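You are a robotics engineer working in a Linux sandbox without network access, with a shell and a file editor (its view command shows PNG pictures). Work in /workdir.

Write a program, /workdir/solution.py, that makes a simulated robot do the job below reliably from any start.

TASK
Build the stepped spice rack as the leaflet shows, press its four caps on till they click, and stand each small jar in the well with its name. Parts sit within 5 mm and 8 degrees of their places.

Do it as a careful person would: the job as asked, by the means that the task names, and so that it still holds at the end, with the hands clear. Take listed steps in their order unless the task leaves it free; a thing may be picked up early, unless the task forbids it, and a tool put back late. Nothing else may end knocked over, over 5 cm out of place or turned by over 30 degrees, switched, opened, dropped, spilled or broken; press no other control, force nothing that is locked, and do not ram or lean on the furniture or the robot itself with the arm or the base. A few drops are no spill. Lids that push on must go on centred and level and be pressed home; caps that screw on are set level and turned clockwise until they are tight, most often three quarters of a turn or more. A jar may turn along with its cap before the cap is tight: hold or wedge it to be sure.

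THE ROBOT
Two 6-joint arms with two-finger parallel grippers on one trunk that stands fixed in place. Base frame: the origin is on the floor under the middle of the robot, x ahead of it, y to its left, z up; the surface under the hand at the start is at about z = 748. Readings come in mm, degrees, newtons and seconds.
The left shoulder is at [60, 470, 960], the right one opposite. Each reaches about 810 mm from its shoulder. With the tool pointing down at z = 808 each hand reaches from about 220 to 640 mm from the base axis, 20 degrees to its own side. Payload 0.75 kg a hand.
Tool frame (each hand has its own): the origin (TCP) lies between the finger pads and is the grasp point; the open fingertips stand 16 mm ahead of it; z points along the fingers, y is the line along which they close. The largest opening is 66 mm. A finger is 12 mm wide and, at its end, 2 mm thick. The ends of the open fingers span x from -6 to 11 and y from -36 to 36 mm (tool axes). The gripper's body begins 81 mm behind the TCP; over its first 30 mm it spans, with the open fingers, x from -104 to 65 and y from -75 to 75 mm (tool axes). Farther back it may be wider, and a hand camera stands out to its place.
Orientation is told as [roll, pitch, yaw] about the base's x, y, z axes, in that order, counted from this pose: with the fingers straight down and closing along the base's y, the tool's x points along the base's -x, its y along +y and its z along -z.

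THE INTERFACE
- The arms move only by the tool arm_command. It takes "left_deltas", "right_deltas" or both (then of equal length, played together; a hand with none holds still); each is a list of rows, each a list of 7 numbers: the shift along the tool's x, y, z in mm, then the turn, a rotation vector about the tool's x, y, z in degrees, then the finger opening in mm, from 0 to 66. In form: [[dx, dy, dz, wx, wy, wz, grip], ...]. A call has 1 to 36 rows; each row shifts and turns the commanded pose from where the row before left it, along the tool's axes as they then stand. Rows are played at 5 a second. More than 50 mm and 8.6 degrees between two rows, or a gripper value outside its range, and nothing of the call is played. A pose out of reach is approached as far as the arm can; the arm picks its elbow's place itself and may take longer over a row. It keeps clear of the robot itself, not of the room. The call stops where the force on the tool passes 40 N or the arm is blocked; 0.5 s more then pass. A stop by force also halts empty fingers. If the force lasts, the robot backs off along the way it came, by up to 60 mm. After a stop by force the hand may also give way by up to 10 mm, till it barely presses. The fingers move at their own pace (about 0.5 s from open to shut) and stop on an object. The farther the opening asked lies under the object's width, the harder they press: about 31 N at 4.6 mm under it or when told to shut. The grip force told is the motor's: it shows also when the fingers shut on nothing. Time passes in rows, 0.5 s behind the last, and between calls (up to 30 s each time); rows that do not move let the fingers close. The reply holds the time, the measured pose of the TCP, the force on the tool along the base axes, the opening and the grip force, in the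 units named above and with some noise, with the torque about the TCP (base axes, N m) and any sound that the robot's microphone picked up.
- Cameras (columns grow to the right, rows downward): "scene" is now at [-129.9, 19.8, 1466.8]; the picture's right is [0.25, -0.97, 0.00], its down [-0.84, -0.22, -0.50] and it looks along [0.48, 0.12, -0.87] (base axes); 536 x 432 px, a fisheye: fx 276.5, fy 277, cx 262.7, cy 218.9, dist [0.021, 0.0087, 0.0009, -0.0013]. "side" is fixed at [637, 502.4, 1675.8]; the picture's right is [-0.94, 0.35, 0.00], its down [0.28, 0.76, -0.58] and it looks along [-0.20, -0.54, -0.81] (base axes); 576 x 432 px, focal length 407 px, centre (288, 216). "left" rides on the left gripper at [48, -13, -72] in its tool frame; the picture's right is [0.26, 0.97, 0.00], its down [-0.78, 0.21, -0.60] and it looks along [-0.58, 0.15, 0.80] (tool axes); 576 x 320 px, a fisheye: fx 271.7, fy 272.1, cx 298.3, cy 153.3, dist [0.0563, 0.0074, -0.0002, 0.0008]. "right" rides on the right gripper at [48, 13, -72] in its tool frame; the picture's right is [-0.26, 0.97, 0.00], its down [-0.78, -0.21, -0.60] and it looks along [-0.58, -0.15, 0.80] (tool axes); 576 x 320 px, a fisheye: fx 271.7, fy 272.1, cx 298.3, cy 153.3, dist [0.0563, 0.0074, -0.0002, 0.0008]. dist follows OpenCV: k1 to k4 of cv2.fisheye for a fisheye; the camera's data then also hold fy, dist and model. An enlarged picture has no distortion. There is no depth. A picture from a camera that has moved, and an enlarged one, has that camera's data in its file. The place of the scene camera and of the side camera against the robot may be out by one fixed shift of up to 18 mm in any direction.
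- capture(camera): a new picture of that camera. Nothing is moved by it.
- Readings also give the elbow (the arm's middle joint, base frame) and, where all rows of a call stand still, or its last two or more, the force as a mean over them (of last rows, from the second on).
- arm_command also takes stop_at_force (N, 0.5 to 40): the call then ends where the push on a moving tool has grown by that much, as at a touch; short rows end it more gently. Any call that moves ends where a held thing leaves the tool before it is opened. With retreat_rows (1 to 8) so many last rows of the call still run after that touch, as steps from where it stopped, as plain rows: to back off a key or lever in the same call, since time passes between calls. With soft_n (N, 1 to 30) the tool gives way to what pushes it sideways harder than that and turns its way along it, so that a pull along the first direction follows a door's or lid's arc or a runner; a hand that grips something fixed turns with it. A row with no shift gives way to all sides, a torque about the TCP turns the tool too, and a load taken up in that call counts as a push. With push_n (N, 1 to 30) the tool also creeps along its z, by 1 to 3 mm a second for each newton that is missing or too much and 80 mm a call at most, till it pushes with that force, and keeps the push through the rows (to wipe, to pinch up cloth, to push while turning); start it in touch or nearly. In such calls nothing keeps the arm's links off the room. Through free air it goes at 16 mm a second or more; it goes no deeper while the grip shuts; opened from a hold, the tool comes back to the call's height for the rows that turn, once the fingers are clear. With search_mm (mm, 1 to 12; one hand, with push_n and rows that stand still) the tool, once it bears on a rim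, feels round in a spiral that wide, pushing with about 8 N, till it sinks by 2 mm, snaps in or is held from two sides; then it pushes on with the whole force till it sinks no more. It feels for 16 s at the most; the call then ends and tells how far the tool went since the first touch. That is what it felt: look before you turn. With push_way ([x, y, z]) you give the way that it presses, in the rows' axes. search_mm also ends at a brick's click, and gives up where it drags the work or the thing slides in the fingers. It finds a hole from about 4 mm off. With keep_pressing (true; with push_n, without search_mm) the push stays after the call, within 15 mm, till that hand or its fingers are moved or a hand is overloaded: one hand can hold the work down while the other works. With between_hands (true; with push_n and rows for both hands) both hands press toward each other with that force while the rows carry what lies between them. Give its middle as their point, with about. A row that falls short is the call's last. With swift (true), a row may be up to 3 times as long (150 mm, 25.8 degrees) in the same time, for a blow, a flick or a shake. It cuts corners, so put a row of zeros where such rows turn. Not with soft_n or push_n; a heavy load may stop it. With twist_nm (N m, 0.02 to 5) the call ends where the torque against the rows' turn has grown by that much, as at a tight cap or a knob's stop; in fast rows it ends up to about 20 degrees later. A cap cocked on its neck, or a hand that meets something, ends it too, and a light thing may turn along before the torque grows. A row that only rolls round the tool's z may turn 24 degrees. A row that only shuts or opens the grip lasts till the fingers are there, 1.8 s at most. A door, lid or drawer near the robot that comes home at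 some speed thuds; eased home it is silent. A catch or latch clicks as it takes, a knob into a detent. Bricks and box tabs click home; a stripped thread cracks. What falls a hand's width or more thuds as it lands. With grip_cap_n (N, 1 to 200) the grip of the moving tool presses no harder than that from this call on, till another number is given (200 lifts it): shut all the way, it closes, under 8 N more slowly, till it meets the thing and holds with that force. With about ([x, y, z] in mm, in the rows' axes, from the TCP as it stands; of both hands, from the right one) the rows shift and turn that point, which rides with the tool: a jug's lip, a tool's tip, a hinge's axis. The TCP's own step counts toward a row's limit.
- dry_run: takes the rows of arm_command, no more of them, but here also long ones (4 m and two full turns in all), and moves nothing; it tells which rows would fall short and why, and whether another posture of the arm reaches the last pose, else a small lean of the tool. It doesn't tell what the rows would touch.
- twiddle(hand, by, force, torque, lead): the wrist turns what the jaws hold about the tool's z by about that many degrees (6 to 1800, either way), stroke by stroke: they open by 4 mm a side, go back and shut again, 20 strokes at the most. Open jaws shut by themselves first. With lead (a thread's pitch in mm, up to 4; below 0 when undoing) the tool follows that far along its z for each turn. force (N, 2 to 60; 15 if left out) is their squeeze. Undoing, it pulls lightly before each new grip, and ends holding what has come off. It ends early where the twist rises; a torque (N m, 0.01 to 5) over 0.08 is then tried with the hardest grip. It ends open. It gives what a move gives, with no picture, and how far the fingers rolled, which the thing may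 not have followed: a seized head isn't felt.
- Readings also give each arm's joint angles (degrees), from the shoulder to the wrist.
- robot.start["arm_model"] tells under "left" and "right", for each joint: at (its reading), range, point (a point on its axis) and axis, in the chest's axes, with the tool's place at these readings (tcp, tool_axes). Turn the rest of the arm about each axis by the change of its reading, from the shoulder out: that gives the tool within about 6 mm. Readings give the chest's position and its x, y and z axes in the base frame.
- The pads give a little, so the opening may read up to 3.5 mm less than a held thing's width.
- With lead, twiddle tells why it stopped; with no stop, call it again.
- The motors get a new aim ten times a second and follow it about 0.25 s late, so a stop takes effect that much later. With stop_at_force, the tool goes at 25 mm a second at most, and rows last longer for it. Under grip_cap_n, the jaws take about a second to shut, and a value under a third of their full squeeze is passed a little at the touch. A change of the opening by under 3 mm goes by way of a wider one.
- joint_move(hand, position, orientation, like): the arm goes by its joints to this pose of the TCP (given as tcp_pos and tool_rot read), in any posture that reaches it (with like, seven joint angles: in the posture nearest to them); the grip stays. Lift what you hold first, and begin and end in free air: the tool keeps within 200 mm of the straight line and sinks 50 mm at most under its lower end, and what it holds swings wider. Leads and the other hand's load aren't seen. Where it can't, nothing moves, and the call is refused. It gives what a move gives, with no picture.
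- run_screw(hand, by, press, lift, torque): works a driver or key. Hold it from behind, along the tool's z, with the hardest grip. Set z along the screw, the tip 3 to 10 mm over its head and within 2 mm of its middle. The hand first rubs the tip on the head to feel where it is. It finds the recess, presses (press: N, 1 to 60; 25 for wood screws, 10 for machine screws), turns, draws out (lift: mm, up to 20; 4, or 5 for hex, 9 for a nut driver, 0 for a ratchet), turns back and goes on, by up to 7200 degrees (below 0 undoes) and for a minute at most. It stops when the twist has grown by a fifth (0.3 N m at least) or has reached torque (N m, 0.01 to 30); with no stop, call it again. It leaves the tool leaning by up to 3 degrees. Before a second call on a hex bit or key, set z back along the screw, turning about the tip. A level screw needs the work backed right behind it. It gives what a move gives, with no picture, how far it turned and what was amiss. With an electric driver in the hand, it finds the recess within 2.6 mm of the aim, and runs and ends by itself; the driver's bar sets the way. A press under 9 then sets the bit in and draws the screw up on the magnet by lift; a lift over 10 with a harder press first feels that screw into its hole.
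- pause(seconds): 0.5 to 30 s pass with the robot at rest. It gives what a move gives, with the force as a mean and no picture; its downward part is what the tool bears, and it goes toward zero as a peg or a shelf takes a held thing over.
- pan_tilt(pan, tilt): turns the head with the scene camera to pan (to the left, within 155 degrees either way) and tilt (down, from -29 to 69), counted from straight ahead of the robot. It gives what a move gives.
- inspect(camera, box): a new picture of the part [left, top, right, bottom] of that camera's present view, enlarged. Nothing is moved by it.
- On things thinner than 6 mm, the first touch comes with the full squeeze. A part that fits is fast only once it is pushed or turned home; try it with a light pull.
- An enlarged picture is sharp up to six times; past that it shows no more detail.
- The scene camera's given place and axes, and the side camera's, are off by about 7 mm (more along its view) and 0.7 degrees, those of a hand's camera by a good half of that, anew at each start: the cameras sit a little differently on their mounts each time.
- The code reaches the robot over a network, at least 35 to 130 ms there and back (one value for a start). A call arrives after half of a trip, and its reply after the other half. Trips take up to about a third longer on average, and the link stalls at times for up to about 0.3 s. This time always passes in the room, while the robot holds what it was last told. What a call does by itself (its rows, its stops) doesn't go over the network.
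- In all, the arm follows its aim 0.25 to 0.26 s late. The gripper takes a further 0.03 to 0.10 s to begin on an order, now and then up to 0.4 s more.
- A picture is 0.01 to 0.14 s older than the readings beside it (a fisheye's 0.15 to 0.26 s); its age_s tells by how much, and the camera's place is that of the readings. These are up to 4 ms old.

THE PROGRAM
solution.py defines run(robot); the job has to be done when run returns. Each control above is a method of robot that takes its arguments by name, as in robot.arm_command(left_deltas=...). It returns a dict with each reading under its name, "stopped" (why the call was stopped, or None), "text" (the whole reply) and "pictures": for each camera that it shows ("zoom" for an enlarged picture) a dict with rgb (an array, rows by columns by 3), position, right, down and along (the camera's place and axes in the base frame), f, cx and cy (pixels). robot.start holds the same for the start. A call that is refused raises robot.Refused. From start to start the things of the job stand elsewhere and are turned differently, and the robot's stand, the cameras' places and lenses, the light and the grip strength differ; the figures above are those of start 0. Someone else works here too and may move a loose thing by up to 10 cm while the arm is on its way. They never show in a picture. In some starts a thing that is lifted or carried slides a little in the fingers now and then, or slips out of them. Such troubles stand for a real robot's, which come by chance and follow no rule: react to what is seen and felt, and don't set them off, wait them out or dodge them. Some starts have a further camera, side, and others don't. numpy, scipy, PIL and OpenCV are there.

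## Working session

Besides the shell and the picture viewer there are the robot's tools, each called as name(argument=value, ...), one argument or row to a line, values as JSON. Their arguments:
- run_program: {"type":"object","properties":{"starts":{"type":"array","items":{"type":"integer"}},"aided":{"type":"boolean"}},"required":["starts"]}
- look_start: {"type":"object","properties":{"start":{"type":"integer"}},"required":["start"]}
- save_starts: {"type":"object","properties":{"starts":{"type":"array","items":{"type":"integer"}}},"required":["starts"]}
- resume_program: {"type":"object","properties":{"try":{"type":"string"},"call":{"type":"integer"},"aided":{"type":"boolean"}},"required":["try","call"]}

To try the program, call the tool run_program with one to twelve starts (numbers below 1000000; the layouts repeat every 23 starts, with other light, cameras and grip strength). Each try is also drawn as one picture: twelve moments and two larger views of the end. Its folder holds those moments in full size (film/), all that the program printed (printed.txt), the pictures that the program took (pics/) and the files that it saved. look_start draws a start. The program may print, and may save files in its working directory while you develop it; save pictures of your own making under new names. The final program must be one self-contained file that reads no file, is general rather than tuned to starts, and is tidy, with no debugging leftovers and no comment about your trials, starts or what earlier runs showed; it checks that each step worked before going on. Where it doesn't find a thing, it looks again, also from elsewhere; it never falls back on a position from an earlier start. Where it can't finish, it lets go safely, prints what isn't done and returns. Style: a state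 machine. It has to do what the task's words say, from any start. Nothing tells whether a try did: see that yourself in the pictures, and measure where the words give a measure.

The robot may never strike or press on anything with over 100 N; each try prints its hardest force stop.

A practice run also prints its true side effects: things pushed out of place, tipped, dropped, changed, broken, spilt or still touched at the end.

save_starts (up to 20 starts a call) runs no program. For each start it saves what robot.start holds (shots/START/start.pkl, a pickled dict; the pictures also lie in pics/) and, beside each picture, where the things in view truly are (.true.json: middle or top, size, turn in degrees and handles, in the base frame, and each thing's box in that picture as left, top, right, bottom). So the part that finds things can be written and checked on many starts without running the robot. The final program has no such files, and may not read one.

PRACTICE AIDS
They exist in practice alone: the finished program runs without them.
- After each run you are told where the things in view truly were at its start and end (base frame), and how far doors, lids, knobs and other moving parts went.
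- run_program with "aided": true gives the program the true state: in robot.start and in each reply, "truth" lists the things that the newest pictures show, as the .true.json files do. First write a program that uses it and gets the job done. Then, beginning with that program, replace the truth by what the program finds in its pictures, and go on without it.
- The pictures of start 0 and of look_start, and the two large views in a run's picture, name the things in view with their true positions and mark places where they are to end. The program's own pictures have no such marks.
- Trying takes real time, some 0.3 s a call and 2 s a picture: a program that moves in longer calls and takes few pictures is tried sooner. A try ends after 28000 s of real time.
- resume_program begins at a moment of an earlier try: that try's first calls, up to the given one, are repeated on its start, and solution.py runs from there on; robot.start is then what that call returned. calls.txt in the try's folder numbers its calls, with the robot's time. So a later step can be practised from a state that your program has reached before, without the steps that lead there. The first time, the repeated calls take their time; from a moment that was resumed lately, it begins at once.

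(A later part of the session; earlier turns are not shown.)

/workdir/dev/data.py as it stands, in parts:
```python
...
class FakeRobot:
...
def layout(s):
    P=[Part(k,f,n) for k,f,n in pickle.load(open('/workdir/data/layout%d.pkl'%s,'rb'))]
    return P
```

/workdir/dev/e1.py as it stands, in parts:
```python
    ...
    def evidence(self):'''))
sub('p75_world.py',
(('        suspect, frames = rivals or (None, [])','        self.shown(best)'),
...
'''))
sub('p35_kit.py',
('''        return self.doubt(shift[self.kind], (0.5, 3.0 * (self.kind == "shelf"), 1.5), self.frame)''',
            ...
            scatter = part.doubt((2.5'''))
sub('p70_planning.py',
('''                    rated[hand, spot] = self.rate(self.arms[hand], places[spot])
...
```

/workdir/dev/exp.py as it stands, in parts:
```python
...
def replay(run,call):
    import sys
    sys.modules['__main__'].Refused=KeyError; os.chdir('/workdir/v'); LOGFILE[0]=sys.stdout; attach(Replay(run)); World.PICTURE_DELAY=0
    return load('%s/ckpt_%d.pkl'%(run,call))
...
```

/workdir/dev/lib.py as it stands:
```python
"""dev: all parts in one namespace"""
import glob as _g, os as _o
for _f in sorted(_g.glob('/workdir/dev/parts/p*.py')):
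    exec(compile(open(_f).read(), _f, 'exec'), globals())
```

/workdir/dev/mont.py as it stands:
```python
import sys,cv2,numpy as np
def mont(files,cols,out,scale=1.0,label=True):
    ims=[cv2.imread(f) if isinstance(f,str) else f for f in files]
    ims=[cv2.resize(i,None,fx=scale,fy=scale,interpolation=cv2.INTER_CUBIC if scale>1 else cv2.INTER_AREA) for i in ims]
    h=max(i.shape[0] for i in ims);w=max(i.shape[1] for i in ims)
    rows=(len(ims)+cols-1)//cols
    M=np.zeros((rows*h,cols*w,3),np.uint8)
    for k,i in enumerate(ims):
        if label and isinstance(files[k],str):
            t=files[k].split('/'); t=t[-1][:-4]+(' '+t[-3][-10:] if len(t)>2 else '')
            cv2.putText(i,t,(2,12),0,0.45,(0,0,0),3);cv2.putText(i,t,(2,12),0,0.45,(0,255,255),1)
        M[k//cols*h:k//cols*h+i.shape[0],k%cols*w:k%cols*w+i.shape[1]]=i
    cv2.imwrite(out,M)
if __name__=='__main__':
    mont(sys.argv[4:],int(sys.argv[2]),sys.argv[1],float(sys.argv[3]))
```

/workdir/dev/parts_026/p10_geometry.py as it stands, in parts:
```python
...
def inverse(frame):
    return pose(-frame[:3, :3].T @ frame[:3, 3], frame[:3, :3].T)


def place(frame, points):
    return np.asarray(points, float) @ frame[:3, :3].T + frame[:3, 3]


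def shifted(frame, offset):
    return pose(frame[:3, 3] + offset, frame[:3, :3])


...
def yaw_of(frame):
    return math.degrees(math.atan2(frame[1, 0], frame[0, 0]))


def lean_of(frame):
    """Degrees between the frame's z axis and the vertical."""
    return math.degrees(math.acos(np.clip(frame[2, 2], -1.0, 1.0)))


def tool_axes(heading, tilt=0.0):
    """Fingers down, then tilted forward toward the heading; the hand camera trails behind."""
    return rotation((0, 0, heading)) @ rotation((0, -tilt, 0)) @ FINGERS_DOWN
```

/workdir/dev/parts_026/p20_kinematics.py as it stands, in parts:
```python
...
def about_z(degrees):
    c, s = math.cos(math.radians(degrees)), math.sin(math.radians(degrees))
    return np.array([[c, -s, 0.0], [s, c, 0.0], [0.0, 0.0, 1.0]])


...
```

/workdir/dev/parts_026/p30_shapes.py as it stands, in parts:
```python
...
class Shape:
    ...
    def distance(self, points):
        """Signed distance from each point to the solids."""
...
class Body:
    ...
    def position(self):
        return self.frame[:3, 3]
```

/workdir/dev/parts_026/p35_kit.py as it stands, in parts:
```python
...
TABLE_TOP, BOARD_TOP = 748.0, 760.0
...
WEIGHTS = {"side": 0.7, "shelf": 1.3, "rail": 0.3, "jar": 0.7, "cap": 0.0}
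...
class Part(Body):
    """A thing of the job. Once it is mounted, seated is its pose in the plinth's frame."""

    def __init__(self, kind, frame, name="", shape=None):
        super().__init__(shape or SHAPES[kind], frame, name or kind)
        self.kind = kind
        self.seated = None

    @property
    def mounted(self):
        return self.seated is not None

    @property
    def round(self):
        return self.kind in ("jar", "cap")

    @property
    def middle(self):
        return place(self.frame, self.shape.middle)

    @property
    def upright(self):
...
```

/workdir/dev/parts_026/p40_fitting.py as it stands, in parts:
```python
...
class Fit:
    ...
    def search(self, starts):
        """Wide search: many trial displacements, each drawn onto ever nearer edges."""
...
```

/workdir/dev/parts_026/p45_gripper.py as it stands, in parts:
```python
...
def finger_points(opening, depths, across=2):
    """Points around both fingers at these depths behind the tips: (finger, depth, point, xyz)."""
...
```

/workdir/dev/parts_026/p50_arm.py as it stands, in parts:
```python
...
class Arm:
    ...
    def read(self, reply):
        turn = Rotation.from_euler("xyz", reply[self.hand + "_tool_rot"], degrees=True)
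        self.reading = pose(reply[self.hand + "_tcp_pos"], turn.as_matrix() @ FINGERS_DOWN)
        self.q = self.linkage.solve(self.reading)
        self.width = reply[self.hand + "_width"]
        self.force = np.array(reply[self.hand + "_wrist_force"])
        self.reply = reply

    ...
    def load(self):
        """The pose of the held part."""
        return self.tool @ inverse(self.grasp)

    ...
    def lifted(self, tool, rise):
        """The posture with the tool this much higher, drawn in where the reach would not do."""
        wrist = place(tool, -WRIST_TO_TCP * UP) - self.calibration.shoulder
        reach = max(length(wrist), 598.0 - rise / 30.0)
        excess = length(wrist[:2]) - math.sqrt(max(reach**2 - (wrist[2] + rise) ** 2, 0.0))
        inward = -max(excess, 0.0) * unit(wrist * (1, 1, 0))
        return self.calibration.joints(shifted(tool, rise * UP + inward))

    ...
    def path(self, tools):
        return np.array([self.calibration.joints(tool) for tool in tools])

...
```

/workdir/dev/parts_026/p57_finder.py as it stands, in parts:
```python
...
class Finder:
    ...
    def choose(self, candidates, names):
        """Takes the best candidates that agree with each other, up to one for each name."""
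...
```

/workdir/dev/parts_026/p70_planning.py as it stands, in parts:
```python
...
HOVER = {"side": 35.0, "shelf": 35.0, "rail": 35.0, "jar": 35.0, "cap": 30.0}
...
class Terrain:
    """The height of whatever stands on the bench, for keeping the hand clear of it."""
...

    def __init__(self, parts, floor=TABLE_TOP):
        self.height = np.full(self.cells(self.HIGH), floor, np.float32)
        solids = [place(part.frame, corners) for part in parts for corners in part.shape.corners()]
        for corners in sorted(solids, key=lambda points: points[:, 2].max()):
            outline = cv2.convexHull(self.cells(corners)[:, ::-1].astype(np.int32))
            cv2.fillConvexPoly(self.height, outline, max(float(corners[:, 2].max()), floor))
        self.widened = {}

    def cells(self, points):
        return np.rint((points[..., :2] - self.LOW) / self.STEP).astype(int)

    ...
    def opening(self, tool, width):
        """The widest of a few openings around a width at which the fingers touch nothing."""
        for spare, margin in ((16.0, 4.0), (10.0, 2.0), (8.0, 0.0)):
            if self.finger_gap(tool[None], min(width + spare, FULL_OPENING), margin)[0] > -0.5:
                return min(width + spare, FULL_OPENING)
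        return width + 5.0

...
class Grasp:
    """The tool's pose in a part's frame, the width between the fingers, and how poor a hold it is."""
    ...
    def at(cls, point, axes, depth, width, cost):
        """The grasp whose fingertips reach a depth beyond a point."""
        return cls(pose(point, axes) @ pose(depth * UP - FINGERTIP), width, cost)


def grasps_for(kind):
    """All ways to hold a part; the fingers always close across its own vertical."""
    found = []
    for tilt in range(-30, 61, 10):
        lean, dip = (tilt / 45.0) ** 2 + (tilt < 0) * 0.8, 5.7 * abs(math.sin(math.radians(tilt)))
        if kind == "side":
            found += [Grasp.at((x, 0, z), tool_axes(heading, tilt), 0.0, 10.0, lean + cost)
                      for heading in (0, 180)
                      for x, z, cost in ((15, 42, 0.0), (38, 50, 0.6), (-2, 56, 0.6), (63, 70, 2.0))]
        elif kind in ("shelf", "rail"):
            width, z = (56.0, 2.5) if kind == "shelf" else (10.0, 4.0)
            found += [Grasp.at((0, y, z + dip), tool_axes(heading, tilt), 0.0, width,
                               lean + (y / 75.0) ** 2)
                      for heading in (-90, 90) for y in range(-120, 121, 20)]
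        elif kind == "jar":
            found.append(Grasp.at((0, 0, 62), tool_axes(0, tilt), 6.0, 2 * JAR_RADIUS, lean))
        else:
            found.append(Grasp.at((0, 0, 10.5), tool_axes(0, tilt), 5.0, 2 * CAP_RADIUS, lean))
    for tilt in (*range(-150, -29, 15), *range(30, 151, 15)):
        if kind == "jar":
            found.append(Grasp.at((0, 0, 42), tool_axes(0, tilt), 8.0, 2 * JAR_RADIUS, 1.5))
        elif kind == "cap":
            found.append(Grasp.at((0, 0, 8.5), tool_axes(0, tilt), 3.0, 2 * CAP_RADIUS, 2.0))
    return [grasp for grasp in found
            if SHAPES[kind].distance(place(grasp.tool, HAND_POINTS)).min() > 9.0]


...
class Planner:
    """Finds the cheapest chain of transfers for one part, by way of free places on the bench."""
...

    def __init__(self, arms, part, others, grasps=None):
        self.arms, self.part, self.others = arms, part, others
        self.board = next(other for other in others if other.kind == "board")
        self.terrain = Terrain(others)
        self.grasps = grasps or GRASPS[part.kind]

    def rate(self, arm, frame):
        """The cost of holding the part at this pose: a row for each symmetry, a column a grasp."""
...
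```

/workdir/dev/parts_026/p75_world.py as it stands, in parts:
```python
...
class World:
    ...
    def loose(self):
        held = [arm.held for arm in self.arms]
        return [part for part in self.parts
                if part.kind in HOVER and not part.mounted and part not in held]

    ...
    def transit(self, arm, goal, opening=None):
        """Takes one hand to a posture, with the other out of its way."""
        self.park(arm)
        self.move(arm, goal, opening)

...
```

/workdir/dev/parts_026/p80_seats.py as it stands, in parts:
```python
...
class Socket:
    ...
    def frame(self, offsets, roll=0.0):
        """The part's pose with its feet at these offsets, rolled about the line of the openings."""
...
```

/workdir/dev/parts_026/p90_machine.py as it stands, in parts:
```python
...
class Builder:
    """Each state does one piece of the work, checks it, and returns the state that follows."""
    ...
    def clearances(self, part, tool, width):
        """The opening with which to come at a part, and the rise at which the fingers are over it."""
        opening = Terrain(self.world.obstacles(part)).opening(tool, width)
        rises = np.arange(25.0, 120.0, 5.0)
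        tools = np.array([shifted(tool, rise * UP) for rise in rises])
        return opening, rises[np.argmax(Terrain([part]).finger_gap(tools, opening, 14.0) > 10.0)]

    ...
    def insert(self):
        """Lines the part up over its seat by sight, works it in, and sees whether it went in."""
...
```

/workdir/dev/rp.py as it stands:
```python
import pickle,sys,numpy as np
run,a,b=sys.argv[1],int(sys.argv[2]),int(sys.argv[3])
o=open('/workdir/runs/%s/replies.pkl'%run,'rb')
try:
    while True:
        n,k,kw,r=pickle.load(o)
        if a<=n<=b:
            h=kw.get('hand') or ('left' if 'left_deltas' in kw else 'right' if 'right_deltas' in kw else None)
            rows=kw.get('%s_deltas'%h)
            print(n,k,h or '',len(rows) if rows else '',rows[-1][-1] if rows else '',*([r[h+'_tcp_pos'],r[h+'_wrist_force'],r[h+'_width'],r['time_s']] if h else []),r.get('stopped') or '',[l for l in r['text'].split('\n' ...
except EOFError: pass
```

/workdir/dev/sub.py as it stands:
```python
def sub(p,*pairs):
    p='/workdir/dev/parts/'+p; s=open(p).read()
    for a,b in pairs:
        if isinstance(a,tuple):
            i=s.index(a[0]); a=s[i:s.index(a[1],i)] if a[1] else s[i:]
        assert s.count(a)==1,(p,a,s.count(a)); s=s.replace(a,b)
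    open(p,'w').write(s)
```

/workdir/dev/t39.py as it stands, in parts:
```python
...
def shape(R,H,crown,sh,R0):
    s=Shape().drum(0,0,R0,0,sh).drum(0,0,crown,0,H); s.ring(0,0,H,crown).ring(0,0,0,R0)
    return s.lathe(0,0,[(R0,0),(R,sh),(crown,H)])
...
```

View /workdir/v/a.png

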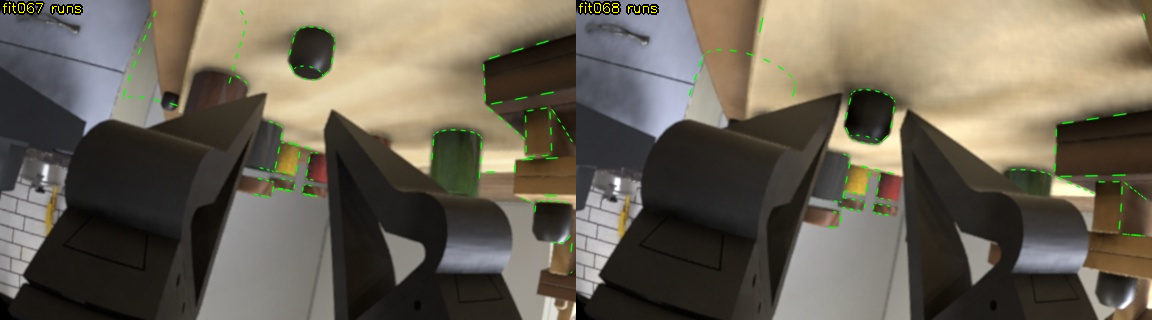

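```bash
cd /workdir; cat > dev/t32.py <<'EOF'
import pickle,glob,re,sys
import numpy as np
for run in sorted(glob.glob('/workdir/runs/02[56]_start*')):
    try: o=open(run+'/replies.pkl','rb')
    except: continue
    F={'left':[],'right':[]}
    try:
        while True:
            n,k,kw,r=pickle.load(o)
            for h in F:
                if h+'_finger_force' in r and r[h+'_finger_force']>5 and r[h+'_width']>5: F[h].append(r[h+'_finger_force'])
    except EOFError: pass
    L=open(run+'/log.txt').read()
    out=[]
    for m in re.finditer(r'STEP (\w+ shelf) cost.*?grasp \[(.*?)\] tilt (\d+)(.*?)(?=STEP|\Z)',L,re.S):
        lk=re.search(r'\[insert.*?look \d+ sup[^|]*\| \w+ shelf ([\d.]+) \d+ w[\d.]+ \((.*?)\)',m.group(4),re.S)
        if lk: out.append('%s y%d t%s s%s rx%s'%(m.group(1)[0],float(m.group(2).split()[1]),m.group(3),lk.group(1),lk.group(2).split()[3]))
    print(run[-11:],{h:round(float(np.median(v)),1) for h,v in F.items() if v},out[:3])
EOF
python dev/t32.py; python dev/rp.py 026_start62 139 160 | cut -c1-200;  r=runs/026_start62; python dev/mont.py v/a.png 2 0.8 $r/fit035.jpg $r/fit036.jpg $r/fit039.jpg $r/fit040.jpg
```

```text
025_start13 {'left': 33.0, 'right': 33.0} ['l y58 t10 s0.99 rx0.1', 'd y98 t10 s0.95 rx3.8']
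025_start46 {'left': 31.9, 'right': 32.0} ['l y81 t20 s0.97 rx-0.1', 'd y87 t40 s0.97 rx-0.1']
025_start48 {'left': 23.0, 'right': 23.0} ['l y58 t10 s0.97 rx0.1', 'd y81 t20 s0.97 rx-0.1']
025_start51 {'left': 21.0, 'right': 20.9} ['l y38 t10 s0.94 rx3.0', 'd y98 t10 s0.90 rx5.8']
025_start52 {'left': 33.0, 'right': 33.0} ['l y-2 t10 s0.98 rx0.1', 'd y18 t10 s0.96 rx-0.3']
025_start61 {'left': 33.0, 'right': 33.0} ['l y-64 t0 s0.96 rx-0.1', 'd y4 t0 s0.97 rx-0.2']
025_start62 {'left': 24.2} []
025_start65 {'left': 24.0, 'right': 24.1} ['l y41 t20 s0.94 rx0.3', 'd y87 t40 s0.95 rx-0.1']
026_start30 {'left': 33.0, 'right': 33.0} ['l y81 t20 s0.97 rx-0.1', 'd y92 t30 s0.95 rx0.1']
026_start37 {'left': 30.0, 'right': 30.0} ['l y18 t10 s0.99 rx0.3', 'd y98 t10 s0.94 rx-0.1']
026_start38 {'left': 33.0, 'right': 32.9} ['l y-64 t0 s0.98 rx-0.1', 'd y4 t0 s0.96 rx-0.4']
026_start46 {'left': 32.0, 'right': 31.9} ['l y81 t20 s0.98 rx-0.5', 'd y92 t30 s0.95 rx3.3']
026_start48 {'left': 23.0, 'right': 23.0} ['l y38 t10 s0.98 rx-0.1', 'd y98 t10 s0.94 rx-0.2']
026_start51 {'left': 21.1, 'right': 21.0} ['l y38 t10 s0.96 rx-0.4', 'd y78 t10 s0.96 rx1.9']
026_start62 {'left': 24.0, 'right': 24.2} ['l y61 t20 s0.99 rx-0.1', 'd y101 t20 s0.41 rx0.3']
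026_start65 {'left': 24.1, 'right': 24.1} ['l y41 t20 s0.95 rx0', 'd y72 t30 s0.96 rx-0.4']
139 inspect     
140 arm_command left 18 66.0 [437.4, 401.4, 803.5] [0.4, -0.2, 2.8] 66.2 376.3  
141 capture     
142 inspect     
143 arm_command left 4 66.0 [437.9, 398.3, 780.6] [1.9, -0.5, 4.6] 66.2 379.0  
144 capture     
145 arm_command left 1 0.0 [437.2, 398.2, 779.7] [2.8, -0.2, 3.9] 55.6 381.3  
146 arm_command left 4 0.0 [435.2, 398.6, 808.2] [-0.8, 0.8, -8.9] 55.6 382.8  
147 arm_command left 18 0.0 [574.0, 142.8, 921.8] [2.7, -0.3, 3.2] 55.7 387.8  
148 capture     
149 inspect     
150 joint_move left   [572.7, 143.7, 919.7] [-13.2, 7.2, -4.8] 55.7 394.1  
151 capture     
152 inspect     
153 joint_move left   [572.3, 142.8, 925.0] [-20.0, 11.0, -5.5] 55.7 399.0  
154 capture     
155 inspect     
156 arm_command left 1 0.0 [571.8, 143.2, 923.0] [8.8, -4.6, 0.3] 55.7 403.3  
157 arm_command left 4 0.0 [566.6, 146.2, 951.1] [23.3, -11.7, 0.6] 55.7 404.8  
158 inspect     
159 arm_command left 23 0.0 [482.4, 306.7, 830.3] [-13.6, 0.0, 36.7] 55.8 412.6  
160 capture     
```

View /workdir/v/a.png

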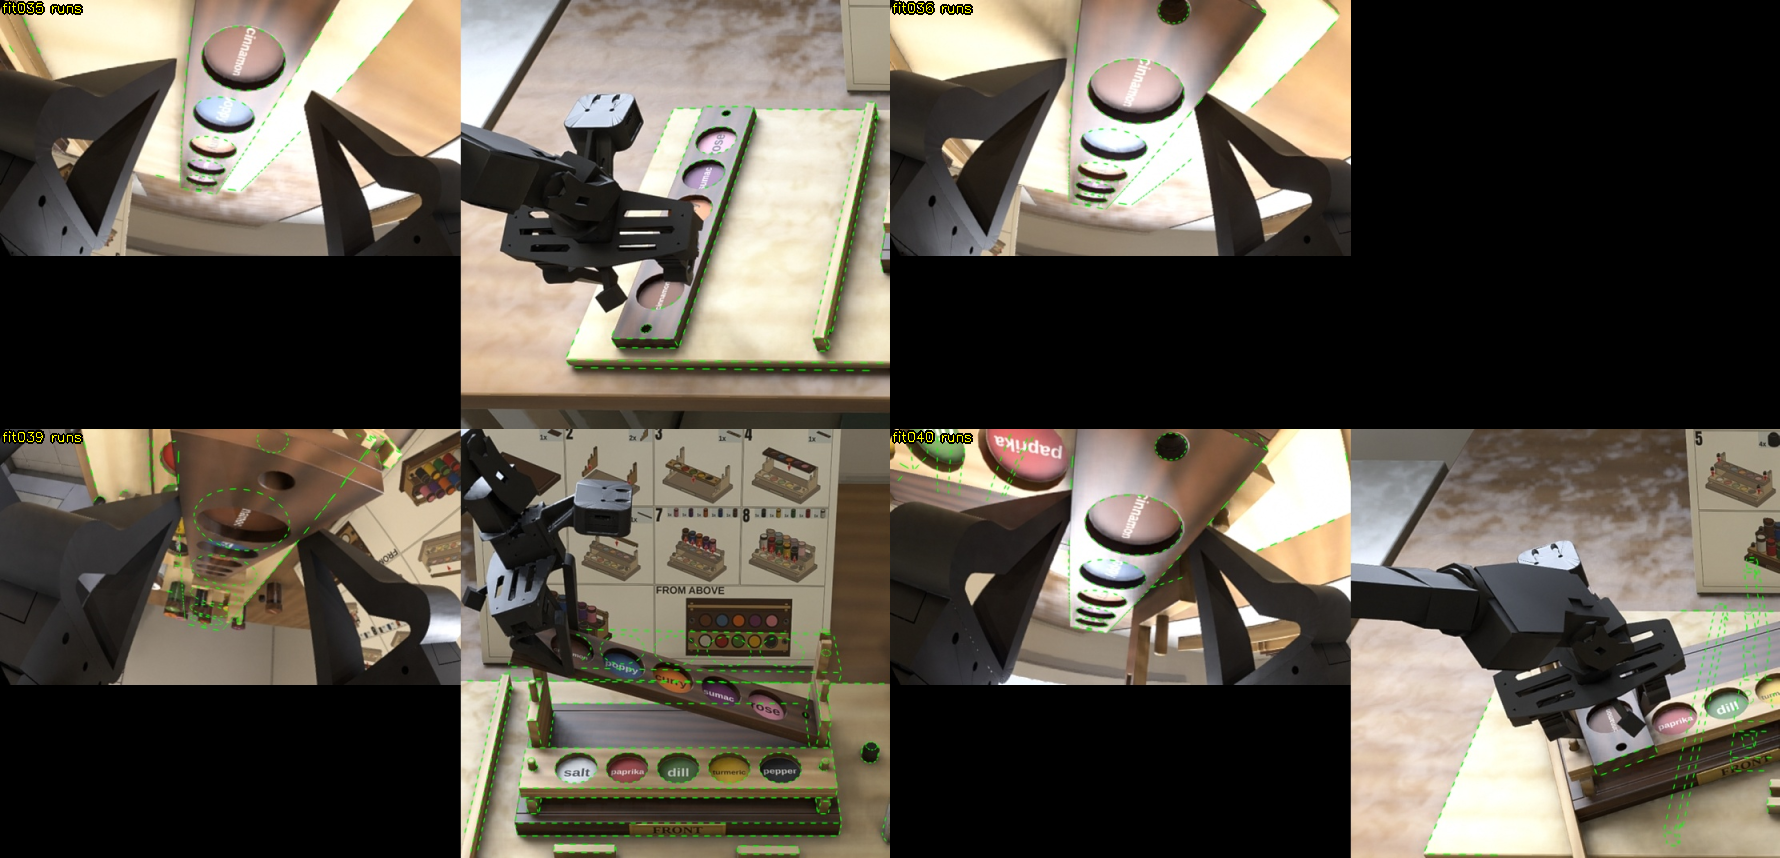

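```bash
cd /workdir; cat dev/mock.py; cat dev/parts/p20_kinematics.py | sed -n 1,94p
```

```text
"""smoke test of the state machine with an ideal robot (no pictures)"""
from data import *
import sys,types,random
LOGFILE[0]=open('/tmp/mock%s.txt'%sys.argv[1],'w')
class R(FakeRobot):
    def __init__(s):
        super().__init__(); s.calls=0; s.leans=0
    def reply(s,arm,aim,text=''):
        q=arm.linkage.solve(aim); q=q-arm.lead(q,np.zeros(6)); T=arm.linkage.forward(q); s.calls+=1
        w=arm.opening
        if w==0 and B.transfer and B.transfer.grasp.width: w=B.transfer.grasp.width-2
        if STATE[0]=='press': text='heard: snap' if 'lean' in [f.name for f in __import__('traceback').extract_stack()] else ''
        h=arm.hand
        return {h+'_tool_rot':Rotation.from_matrix(T[:3,:3]@FINGERS_DOWN).as_euler('xyz',degrees=True),h+'_tcp_pos':T[:3,3],h+'_width':w,h+'_wrist_force':[0,0,0],'stopped':None,'text':text,'time_s':s.calls}
    def joint_move(s,hand,position,orientation,like):
        arm=B.world.arms[hand=='right']; return s.reply(arm,pose(position,Rotation.from_euler('xyz',orientation,degrees=True).as_matrix()@FINGERS_DOWN))
    def arm_command(s,**kw):
        out={}
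        [out.update(r) for r in list(map(lambda arm: s.reply(arm,arm.aim),[a for a in B.world.arms if a.hand+'_deltas' in kw]))]
        return out
STATE=[None]; Arm.FRICTION=Arm.FRICTION*1e-3; Arm.LOADED_FRICTION=Arm.LOADED_FRICTION*0; Arm.GIVE=Arm.GIVE*1e-3
def cp(self,state): STATE[0]=state.__name__; log('['+state.__name__+']')
Builder.checkpoint=cp
def look(self,arm,doubts=(),head=None,rivals=None):
    if arm.held: arm.held.frame=arm.load
    if random.random()<P: return None
    return types.SimpleNamespace(doubted=[],views=[])
World.look=look; World.follow_rack=lambda s,v:False; World.refresh=lambda s,v,p:[]
def discover(self,*a):
    for p in ALL:
        if p not in self.parts: self.parts.append(p)
World.discover=discover; World.sift=discover; World.screened=lambda s,v:v; World.calibrate=lambda s,a,b:[]
P=float(sys.argv[2]) if len(sys.argv)>2 else 0
r=R(); B=Builder(r); W=B.world; W.parts=layout(int(sys.argv[1]))
W.parts=[p for p in W.parts if p.kind!='cap' or p.upright]
while W.missing('cap'):
    c=Part('cap',np.eye(4)); F=[f for f in Planner(W.arms,c,W.obstacles()+[Body(Shape().box((-140,-200,0),(140,200,20)),W.one('plinth').frame)]).free_places([Body(Shape().drum(0,0,50,0,30),p.frame) for p in W.loose()]) if f[0,3]<600]
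    c.frame=F[len(F)*len(W.missing('cap'))//5]; W.parts.append(c)
ALL=list(W.parts); W.one('plinth').seated=np.eye(4)
W.head=types.SimpleNamespace(zoom=lambda *a:None,tiles=lambda:[])
for a in W.arms: a.swing(a.parking)
B.run(B.choose); print(r.calls)
if B.seat and B.candidates()+[p for p in ALL if p.name==B.seat.name and not p.mounted]:
    for p in [p for p in ALL if p.name==B.seat.name and not p.mounted]:
        pl=Planner(W.arms,p,W.obstacles(p)); a=pl.easiest([p.frame]); b=pl.easiest([B.goal])
        print('left:',p.name,p.position.round(),round(lean_of(p.frame)),'pick',a and round(a.cost,1),'put',b and round(b.cost,1),[(o.name,round(float(o.shape.distance(place(inverse(o.frame),[p.middle]))[0]))) for o in W.obstacles(p) if o.shape.distance(place(inverse(o.frame),[p.middle]))[0]<60 and o.kind!='board'])
# ----------------------------------------------------------------------------------------------
# Arm kinematics
# ----------------------------------------------------------------------------------------------

HANDS = ("left", "right")
UPPER_ARM = np.array([60.0, 0.0, 300.0])
FOREARM = 300.0
WRIST_TO_TCP = 200.0


def about_y(degrees):
    c, s = math.cos(math.radians(degrees)), math.sin(math.radians(degrees))
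    return np.array([[c, 0.0, s], [0.0, 1.0, 0.0], [-s, 0.0, c]])


def about_z(degrees):
    c, s = math.cos(math.radians(degrees)), math.sin(math.radians(degrees))
    return np.array([[c, -s, 0.0], [s, c, 0.0], [0.0, 0.0, 1.0]])


class Linkage:
    """One arm: waist, shoulder, elbow, forearm roll, wrist pitch and tool roll, in degrees."""

    def __init__(self, shoulder, mirrored):
        self.shoulder = np.asarray(shoulder, float)
        self.sign = -1.0 if mirrored else 1.0

    def chain(self, q):
        """Tool pose, a point on each joint's axis, and each axis."""
        s = self.sign
        waist = about_z(s * q[0])
        upper = waist @ about_y(q[1])
        fore = upper @ about_y(q[2])
        rolled = fore @ about_z(s * q[3])
        hand = rolled @ about_y(q[4])
        elbow = self.shoulder + upper @ UPPER_ARM
        wrist = elbow + FOREARM * fore[:, 2]
        tool = pose(wrist + WRIST_TO_TCP * hand[:, 2], hand @ about_z(s * q[5]))
        points = np.array([self.shoulder, self.shoulder, elbow, wrist, wrist, wrist])
        axes = np.array([s * UP, waist[:, 1], waist[:, 1], s * fore[:, 2], rolled[:, 1],
                         s * hand[:, 2]])
        return tool, points, axes

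    def forward(self, q):
        return self.chain(q)[0]

    def elbow(self, q):
        """The elbow's position for many postures at once."""
        azimuth = np.radians(self.sign * q[:, 0])
        slope = np.radians(q[:, 1]) + math.atan2(UPPER_ARM[0], UPPER_ARM[2])
        return self.shoulder + length(UPPER_ARM) * np.c_[
            np.sin(slope) * np.cos(azimuth), np.sin(slope) * np.sin(azimuth), np.cos(slope)]

    def jacobian(self, q, point=None):
        """Twist (mm, degrees) of a point that rides with the tool, for one degree of each joint."""
        tool, points, axes = self.chain(q)
        point = tool[:3, 3] if point is None else point
        return np.vstack([np.radians(np.cross(axes, point - points)).T, axes.T])

    def weight(self, q):
        """Torque of the arm's own weight on each joint, in N m."""
        tool, points, axes = self.chain(q)
        centres = ((points[1] + points[2]) / 2, 0.45 * points[2] + 0.55 * points[3],
                   place(tool, (-10.0, 0.0, -120.0)))
        torque = np.zeros(6)
        for centre, newtons, joints in zip(centres, (7.8, 6.9, 8.8), (2, 3, 6)):
            lever = (centre - points[:joints]) / 1000.0
            torque[:joints] += newtons * (lever[:, 0] * axes[:joints, 1]
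                                          - lever[:, 1] * axes[:joints, 0])
        return torque

    def solve(self, tool):
        """Joint angles of the elbow-up posture for one pose or many; NaN where out of reach."""
        reach = tool[..., :3, 3] - WRIST_TO_TCP * tool[..., :3, 2] - self.shoulder
        span, upper = np.linalg.norm(reach, axis=-1), length(UPPER_ARM)
        span = np.where((span > 60.0) & (span < upper + FOREARM), span, np.nan)
        azimuth = np.arctan2(reach[..., 1], reach[..., 0])
        slope = np.arctan2(np.hypot(reach[..., 0], reach[..., 1]), reach[..., 2])
        bend = np.arccos((span**2 - upper**2 - FOREARM**2) / (2 * upper * FOREARM))
        rise = np.arccos((span**2 + upper**2 - FOREARM**2) / (2 * span * upper))
        crook, dip = math.atan2(UPPER_ARM[0], UPPER_ARM[2]), slope - rise + bend
        out = np.stack([np.cos(azimuth), np.sin(azimuth), 0.0 * azimuth], axis=-1)
        sine, cosine = np.sin(dip)[..., None], np.cos(dip)[..., None]
        forearm = np.stack([cosine * out - sine * UP, np.cross(UP, out), sine * out + cosine * UP],
                           axis=-2)
        wrist = forearm @ tool[..., :3, :3]
        pitch = np.arccos(np.clip(wrist[..., 2, 2], -1.0, 1.0))
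        twist = np.arctan2(wrist[..., 1, 2], wrist[..., 0, 2])
        roll = np.arctan2(wrist[..., 2, 1], -wrist[..., 2, 0])
        s = self.sign
        return np.degrees(np.stack([s * azimuth, slope - rise - crook, bend + crook, s * twist,
                                    pitch, s * roll], axis=-1))
```

```bash
cd /workdir/dev; cat > t33.py <<'EOF'
from data import *
import sys
LOGFILE[0]=open('/dev/null','w')
B=Builder(FakeRobot()); W=B.world
seen=set()
def table(frame,built0,kind,name):
    built=built0+[Part('plinth',frame)]
    for seat in B.seats:
        part=Part(seat.kind,frame@seat.frame)
        if seat.name==name: break
        built.append(part)
    pl=Planner(W.arms,part,built); out=[]
    ys=np.array([abs(place(g.tool,FINGERTIP)[1]) for g in pl.grasps]).round(); tl=np.array([180-lean_of(g.tool) for g in pl.grasps]).round()
    c=np.array([pl.rate(a,part.frame).min(axis=0) for a in W.arms])
    for y in sorted(set(ys)):
        cc=np.where(ys==y,c,np.inf); h,i=np.unravel_index(cc.argmin(),cc.shape)
        out.append('%4.1f%s%2d'%(cc.min(),'LR'[h],tl[i]) if np.isfinite(cc.min()) else '   -   ')
    return ' '.join(out)
for L in range(23):
    W.parts=layout(L); p=W.one('plinth'); key=tuple((p.position[:2]/10).round())
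    if key in seen: continue
    seen.add(key); f=shifted(p.frame,(-41*(p.position[0]>520),0,0))
    b=[W.one('board'),W.one('leaflet'),W.stand]
    print(L,p.position[:2].round(),round(yaw_of(p.frame)),'\n   dark',table(f,b,'shelf','dark shelf'),'\n   rail',table(f,b,'rail','rail'))
EOF
python t33.py
```

```text
0 [550. -60.] 0 
   dark  0.1R30  0.0R30  0.0R20  0.0R30  0.0R20  0.0R10  0.4R 0 
   rail  1.9R40  0.6R40  0.2R40  0.0R40  0.0R40  0.0R30  0.4R20
1 [514.  78.] 0 
   dark  0.0L30  0.0L30  0.0L20  0.0L30  0.0L20  0.0L10  0.4L10 
   rail  1.2L40  0.4L40  0.1L40  0.0L40  0.0L30  0.0L30  0.4L20
2 [550.  40.] 0 
   dark  0.7L30  0.1L30  0.2L20  0.0L30  0.0L20  0.0L10  0.5L 0 
   rail  6.0L40  1.9L40  0.6L40  0.2L40  0.0L50  0.0L40  0.5L20
3 [553. -26.] -1 
   dark  1.4R40  0.5R30  0.6R20  0.0R30  0.0R20  0.0R10  1.1R 0 
   rail    -     4.1R40  1.3R40  0.4R40  0.0R50  0.0R40  0.9R20
4 [500.  90.] 0 
   dark  0.0L20  0.0L20  0.0L20  0.0L30  0.0L20  0.0L10  0.0L10 
   rail  0.1L40  0.0L40  0.0L30  0.0L30  0.0L30  0.0L30  0.1L 0
9 [551.  -6.] 1 
   dark  2.4R40  2.2R30  1.4R30  0.1R30  0.2R20  0.4R20  2.9L10 
   rail    -       -     6.5L40  2.0L40  0.2L50  0.0L50  1.4L30
10 [543. -62.] 0 
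   dark  0.0R30  0.0R30  0.0R20  0.0R30  0.0R20  0.0R10  0.3R10 
   rail  0.8R40  0.2R40  0.0R40  0.0R40  0.0R30  0.0R30  0.4R20
11 [544.  90.] 0 
   dark  0.0L30  0.0L20  0.0L20  0.0L30  0.0L20  0.0L10  0.0L10 
   rail  0.1L40  0.0L40  0.0L40  0.0L30  0.0L30  0.0L30  0.3L 0
12 [618.  96.] -174 
   dark  0.0L30  0.0L30  0.0L20  0.0L30  0.0L20  0.0L10  0.4L 0 
   rail  0.0L30  0.0L30  0.0L30  0.0L30  0.0L30  0.0L30  0.0L10
13 [500. -10.] 0 
   dark  1.4R40  0.5R30  0.7R20  0.0R30  0.0R20  0.0R10  1.3R 0 
   rail    -     4.4R40  1.3R40  0.4R40  0.0R50  0.0R40  1.0R20
14 [591.  95.] 0 
   dark  0.4L40  0.5L30  0.6L20  0.0L30  0.0L20  0.1L10  1.0L 0 
   rail    -       -     4.3L40  2.1L40  0.7L50  0.4L50  1.1L30
15 [490.  99.] 175 
   dark  0.0L20  0.0L20  0.0L20  0.0L30  0.0L30  0.0L30  0.0L30 
   rail  0.0L30  0.0L30  0.0L30  0.0L30  0.0L30  0.0L30  0.0L30
16 [600.  40.] 0 
   dark 10.8L40    -     5.6L30  1.7L30  1.8L30  2.4L20    -    
   rail    -       -       -       -     6.0L50  3.4L50    -   
17 [505.  -2.] -1 
   dark  1.8R40  1.2R30  1.1R30  0.0R30  0.0R20  0.2R10  2.9R 0 
   rail    -       -     2.5R40  0.7R40  0.0R50  0.0R50  1.1R30
19 [606.  76.] -2 
   dark  5.9L40  7.0L30  3.6L30  1.2L30  1.7L30  1.6L20  5.5L10 
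   rail    -       -       -       -     9.5L50  6.1L50    -   
```

```bash
cd /workdir/dev; cat > t34.py <<'EOF'
from exp import *
B,name=replay('026_start65',265)
B.checkpoint=lambda s:None
B.choose(); W=B.world; arm=B.arm; part=B.part; tr=B.transfer
tool=tr.start@tr.grasp.tool
rose=[p for p in W.parts if p.name=='rose'][0]; print(rose.position,part.position,W.one('board').position,yaw_of(W.one('board').frame))
opening,rise=B.clearances(part,tool,tr.grasp.width); print(opening,rise)
def d(T,op):
    P=place(T,np.vstack([finger_points(op,np.arange(0,93,3),5).reshape(-1,3),HAND_POINTS])); return rose.shape.distance(place(inverse(rose.frame),P)).min()
for r in (0,15,25,40,60,80,105,140): 
    T=arm.calibration.tool(arm.lifted(tool,r)); print(r,(T-tool)[:3,3].round(1),'%.1f'%d(T,opening))
paths=[]
Arm.follow=lambda s,p: (paths.append(p),setattr(s,'q',p[-1]))
W.transit(arm,arm.lifted(tool,rise),opening)
for q in paths[-1][-10:]:
    T=arm.calibration.tool(q); print(T[:3,3].round(1),'%.1f'%d(T,opening))
# compliance
B,name=replay('026_start51',272 if os.path.exists('/workdir/runs/026_start51/ckpt_272.pkl') else 271)
EOF
ls ../runs/026_start51/*.pkl | tr '\n' ' '; python t34.py 2>&1 | tail -32
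```

```text
../runs/026_start51/ckpt_107.pkl ../runs/026_start51/ckpt_129.pkl ../runs/026_start51/ckpt_149.pkl ../runs/026_start51/ckpt_163.pkl ../runs/026_start51/ckpt_172.pkl ../runs/026_start51/ckpt_187.pkl ../runs/026_start51/ckpt_195.pkl ../runs/026_start51/ckpt_208.pkl ../runs/026_start51/ckpt_224.pkl ../runs/026_start51/ckpt_231.pkl ../runs/026_start51/ckpt_245.pkl ../runs/026_start51/ckpt_260.pkl ../runs/026_start51/ckpt_271.pkl ../runs/026_start51/ckpt_328.pkl ../runs/026_start51/ckpt_45.pkl ../runs/026_start51/ckpt_68.pkl ../runs/026_start51/ckpt_91.pkl ../runs/026_start51/replies.pkl STEP left cap of the dark shelf cost 14.5 [('left', 582.0, 229.0)] grasp [-6.  0. 21.] tilt 45
[ 362.1  -129.24  759.69] [ 408.71 -117.85  760.52] [537.33  85.74 760.  ] -1.8223774591616384
26.0 25.0
0 [-0.  0. -0.] 0.2
15 [-0.  0. 15.] 0.1
25 [-0.  0. 25.] 1.3
40 [-0.  0. 40.] 4.9
60 [-0.  0. 60.] 10.0
80 [-0.  0. 80.] 18.6
105 [ -0.   0. 105.] 40.2
140 [ -0.   0. 140.] 73.8
[551.5  78.8 940.9] 262.4
[533.3  43.3 932.2] 223.6
[512.6   9.2 923.3] 184.7
[489.7 -23.4 914.4] 145.9
[464.5 -54.3 905.4] 107.7
[437.4 -83.4 896.3] 71.2
[ 408.4 -110.6  887.1] 41.1
[ 407.1 -111.8  847.6] 11.5
[ 407.1 -111.7  820.4] 4.6
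[ 407.1 -111.7  806.7] 1.3
```

```bash
cd /workdir/dev; cat sub.py; cat parts/p10_geometry.py | sed -n 1,101p | grep -E "^def |^[A-Z_]+ =|^import|^from|\"\"\""; python - <<'EOF'
from sub import sub
sub('p70_planning.py',
('''    def __init__(self, parts, floor=TABLE_TOP):
        self.height = np.full(self.cells(self.HIGH), floor, np.float32)
        solids = [place(part.frame, corners) for part in parts for corners in part.shape.corners()]
        for corners in sorted(solids, key=lambda points: points[:, 2].max()):
''','''    def __init__(self, parts, floor=TABLE_TOP, berth=0.0):
        """Loose parts count as wider by the berth."""
        self.height = np.full(self.cells(self.HIGH), floor, np.float32)
        around = berth * np.array([about_z(angle)[:, 0] for angle in range(0, 360, 45)])[:, None]
        solids = [np.vstack(place(part.frame, corners) + around * part.loose)
                  for part in parts for corners in part.shape.corners()]
        for corners in sorted(solids, key=lambda points: points[:, 2].max()):
'''),
('''((16.0, 4.0), (10.0, 2.0), (8.0, 0.0)):''','''((16.0, 6.0), (12.0, 4.0), (9.0, 2.0), (7.0, 0.0)):'''),
(('''        elif kind in ("shelf", "rail"):''','''        elif kind == "jar":
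            found.append(Grasp.at((0, 0, 62)'''),
'''        elif kind == "shelf":
            found += [Grasp.at((0, y, 1.5 + dip), tool_axes(heading, tilt), 0.0, 56.0,
                               lean + (y / 75.0) ** 2 + (y / 62.0) ** 6)
                      for heading in (-90, 90) for y in range(-80, 81, 20)]
        elif kind == "rail":
            found += [Grasp.at((0, end * y, 4.0 + dip), tool_axes(heading, tilt), 0.0, 10.0,
                               lean + ((y - 70.0) / 20.0) ** 2)
                      for heading in (-90, 90) for end in (-1, 1) for y in (60, 75, 90, 100)]
'''),
('''    def __init__(self, arms, part, others, grasps=None):''','''    def __init__(self, arms, part, others, grasps=None, berth=0.0):'''),
('''self.terrain = Terrain(others)''','''self.terrain = Terrain(others, berth=berth)'''))
sub('p35_kit.py',('''    @property
    def round(self):''','''    @property
    def loose(self):
        return self.kind in WEIGHTS and not self.mounted

    @property
    def round(self):'''))
sub('p75_world.py',('''        return [part for part in self.parts
                if part.kind in HOVER and not part.mounted and part not in held]''','''        return [part for part in self.parts if part.loose and part not in held]'''))
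EOF
grep -n "Body(" parts/*.py | grep -v "^parts/p50\|class " ; grep -n "Terrain(" parts/p5*.py
```

```text
def sub(p,*pairs):
    p='/workdir/dev/parts/'+p; s=open(p).read()
    for a,b in pairs:
        if isinstance(a,tuple):
            i=s.index(a[0]); a=s[i:s.index(a[1],i)] if a[1] else s[i:]
        assert s.count(a)==1,(p,a,s.count(a)); s=s.replace(a,b)
    open(p,'w').write(s)
import collections
import contextlib
import itertools
import math
import re
import time
import cv2
import numpy as np
from scipy.optimize import linear_sum_assignment
from scipy.spatial import ConvexHull
from scipy.spatial.transform import Rotation
UP = np.array([0.0, 0.0, 1.0])
FINGERS_DOWN = np.diag([-1.0, 1.0, -1.0])
LOGFILE = [None]  # DEV
def log(*words):  # DEV
def unit(v):
def length(v):
def wrap(degrees):
def rotation(vector):
    """Rotation matrix of a rotation vector in degrees."""
def rotation_vector(matrix):
def pose(position=(0, 0, 0), axes=None):
def flat_pose(x, y, z, yaw):
def inverse(frame):
def place(frame, points):
def shifted(frame, offset):
def nudged(frame, twist, centre=None):
    """The frame shifted by twist[:3] and turned by twist[3:] about a centre, in world axes."""
def twist_between(start, end):
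    """The twist for which nudged(start, twist) is end."""
def yaw_of(frame):
def lean_of(frame):
    """Degrees between the frame's z axis and the vertical."""
def tool_axes(heading, tilt=0.0):
    """Fingers down, then tilted forward toward the heading; the hand camera trails behind."""
parts/p75_world.py:103:        view.screens = [(Body(gripper_shape(arm.width, HAND_BOXES[:1]), arm.tool), 0.4 + unsure)]
parts/p90_machine.py:125:                return self.move_aside(part, [Body(Shape().box((-150, -190, 0), (150, 190, 20)),
parts/p90_machine.py:199:        ends = [wanted, Body(wanted.shape, self.goal)]
parts/p90_machine.py:207:                return self.move_aside(part, [Body(room, end.frame) for end in ends])
```

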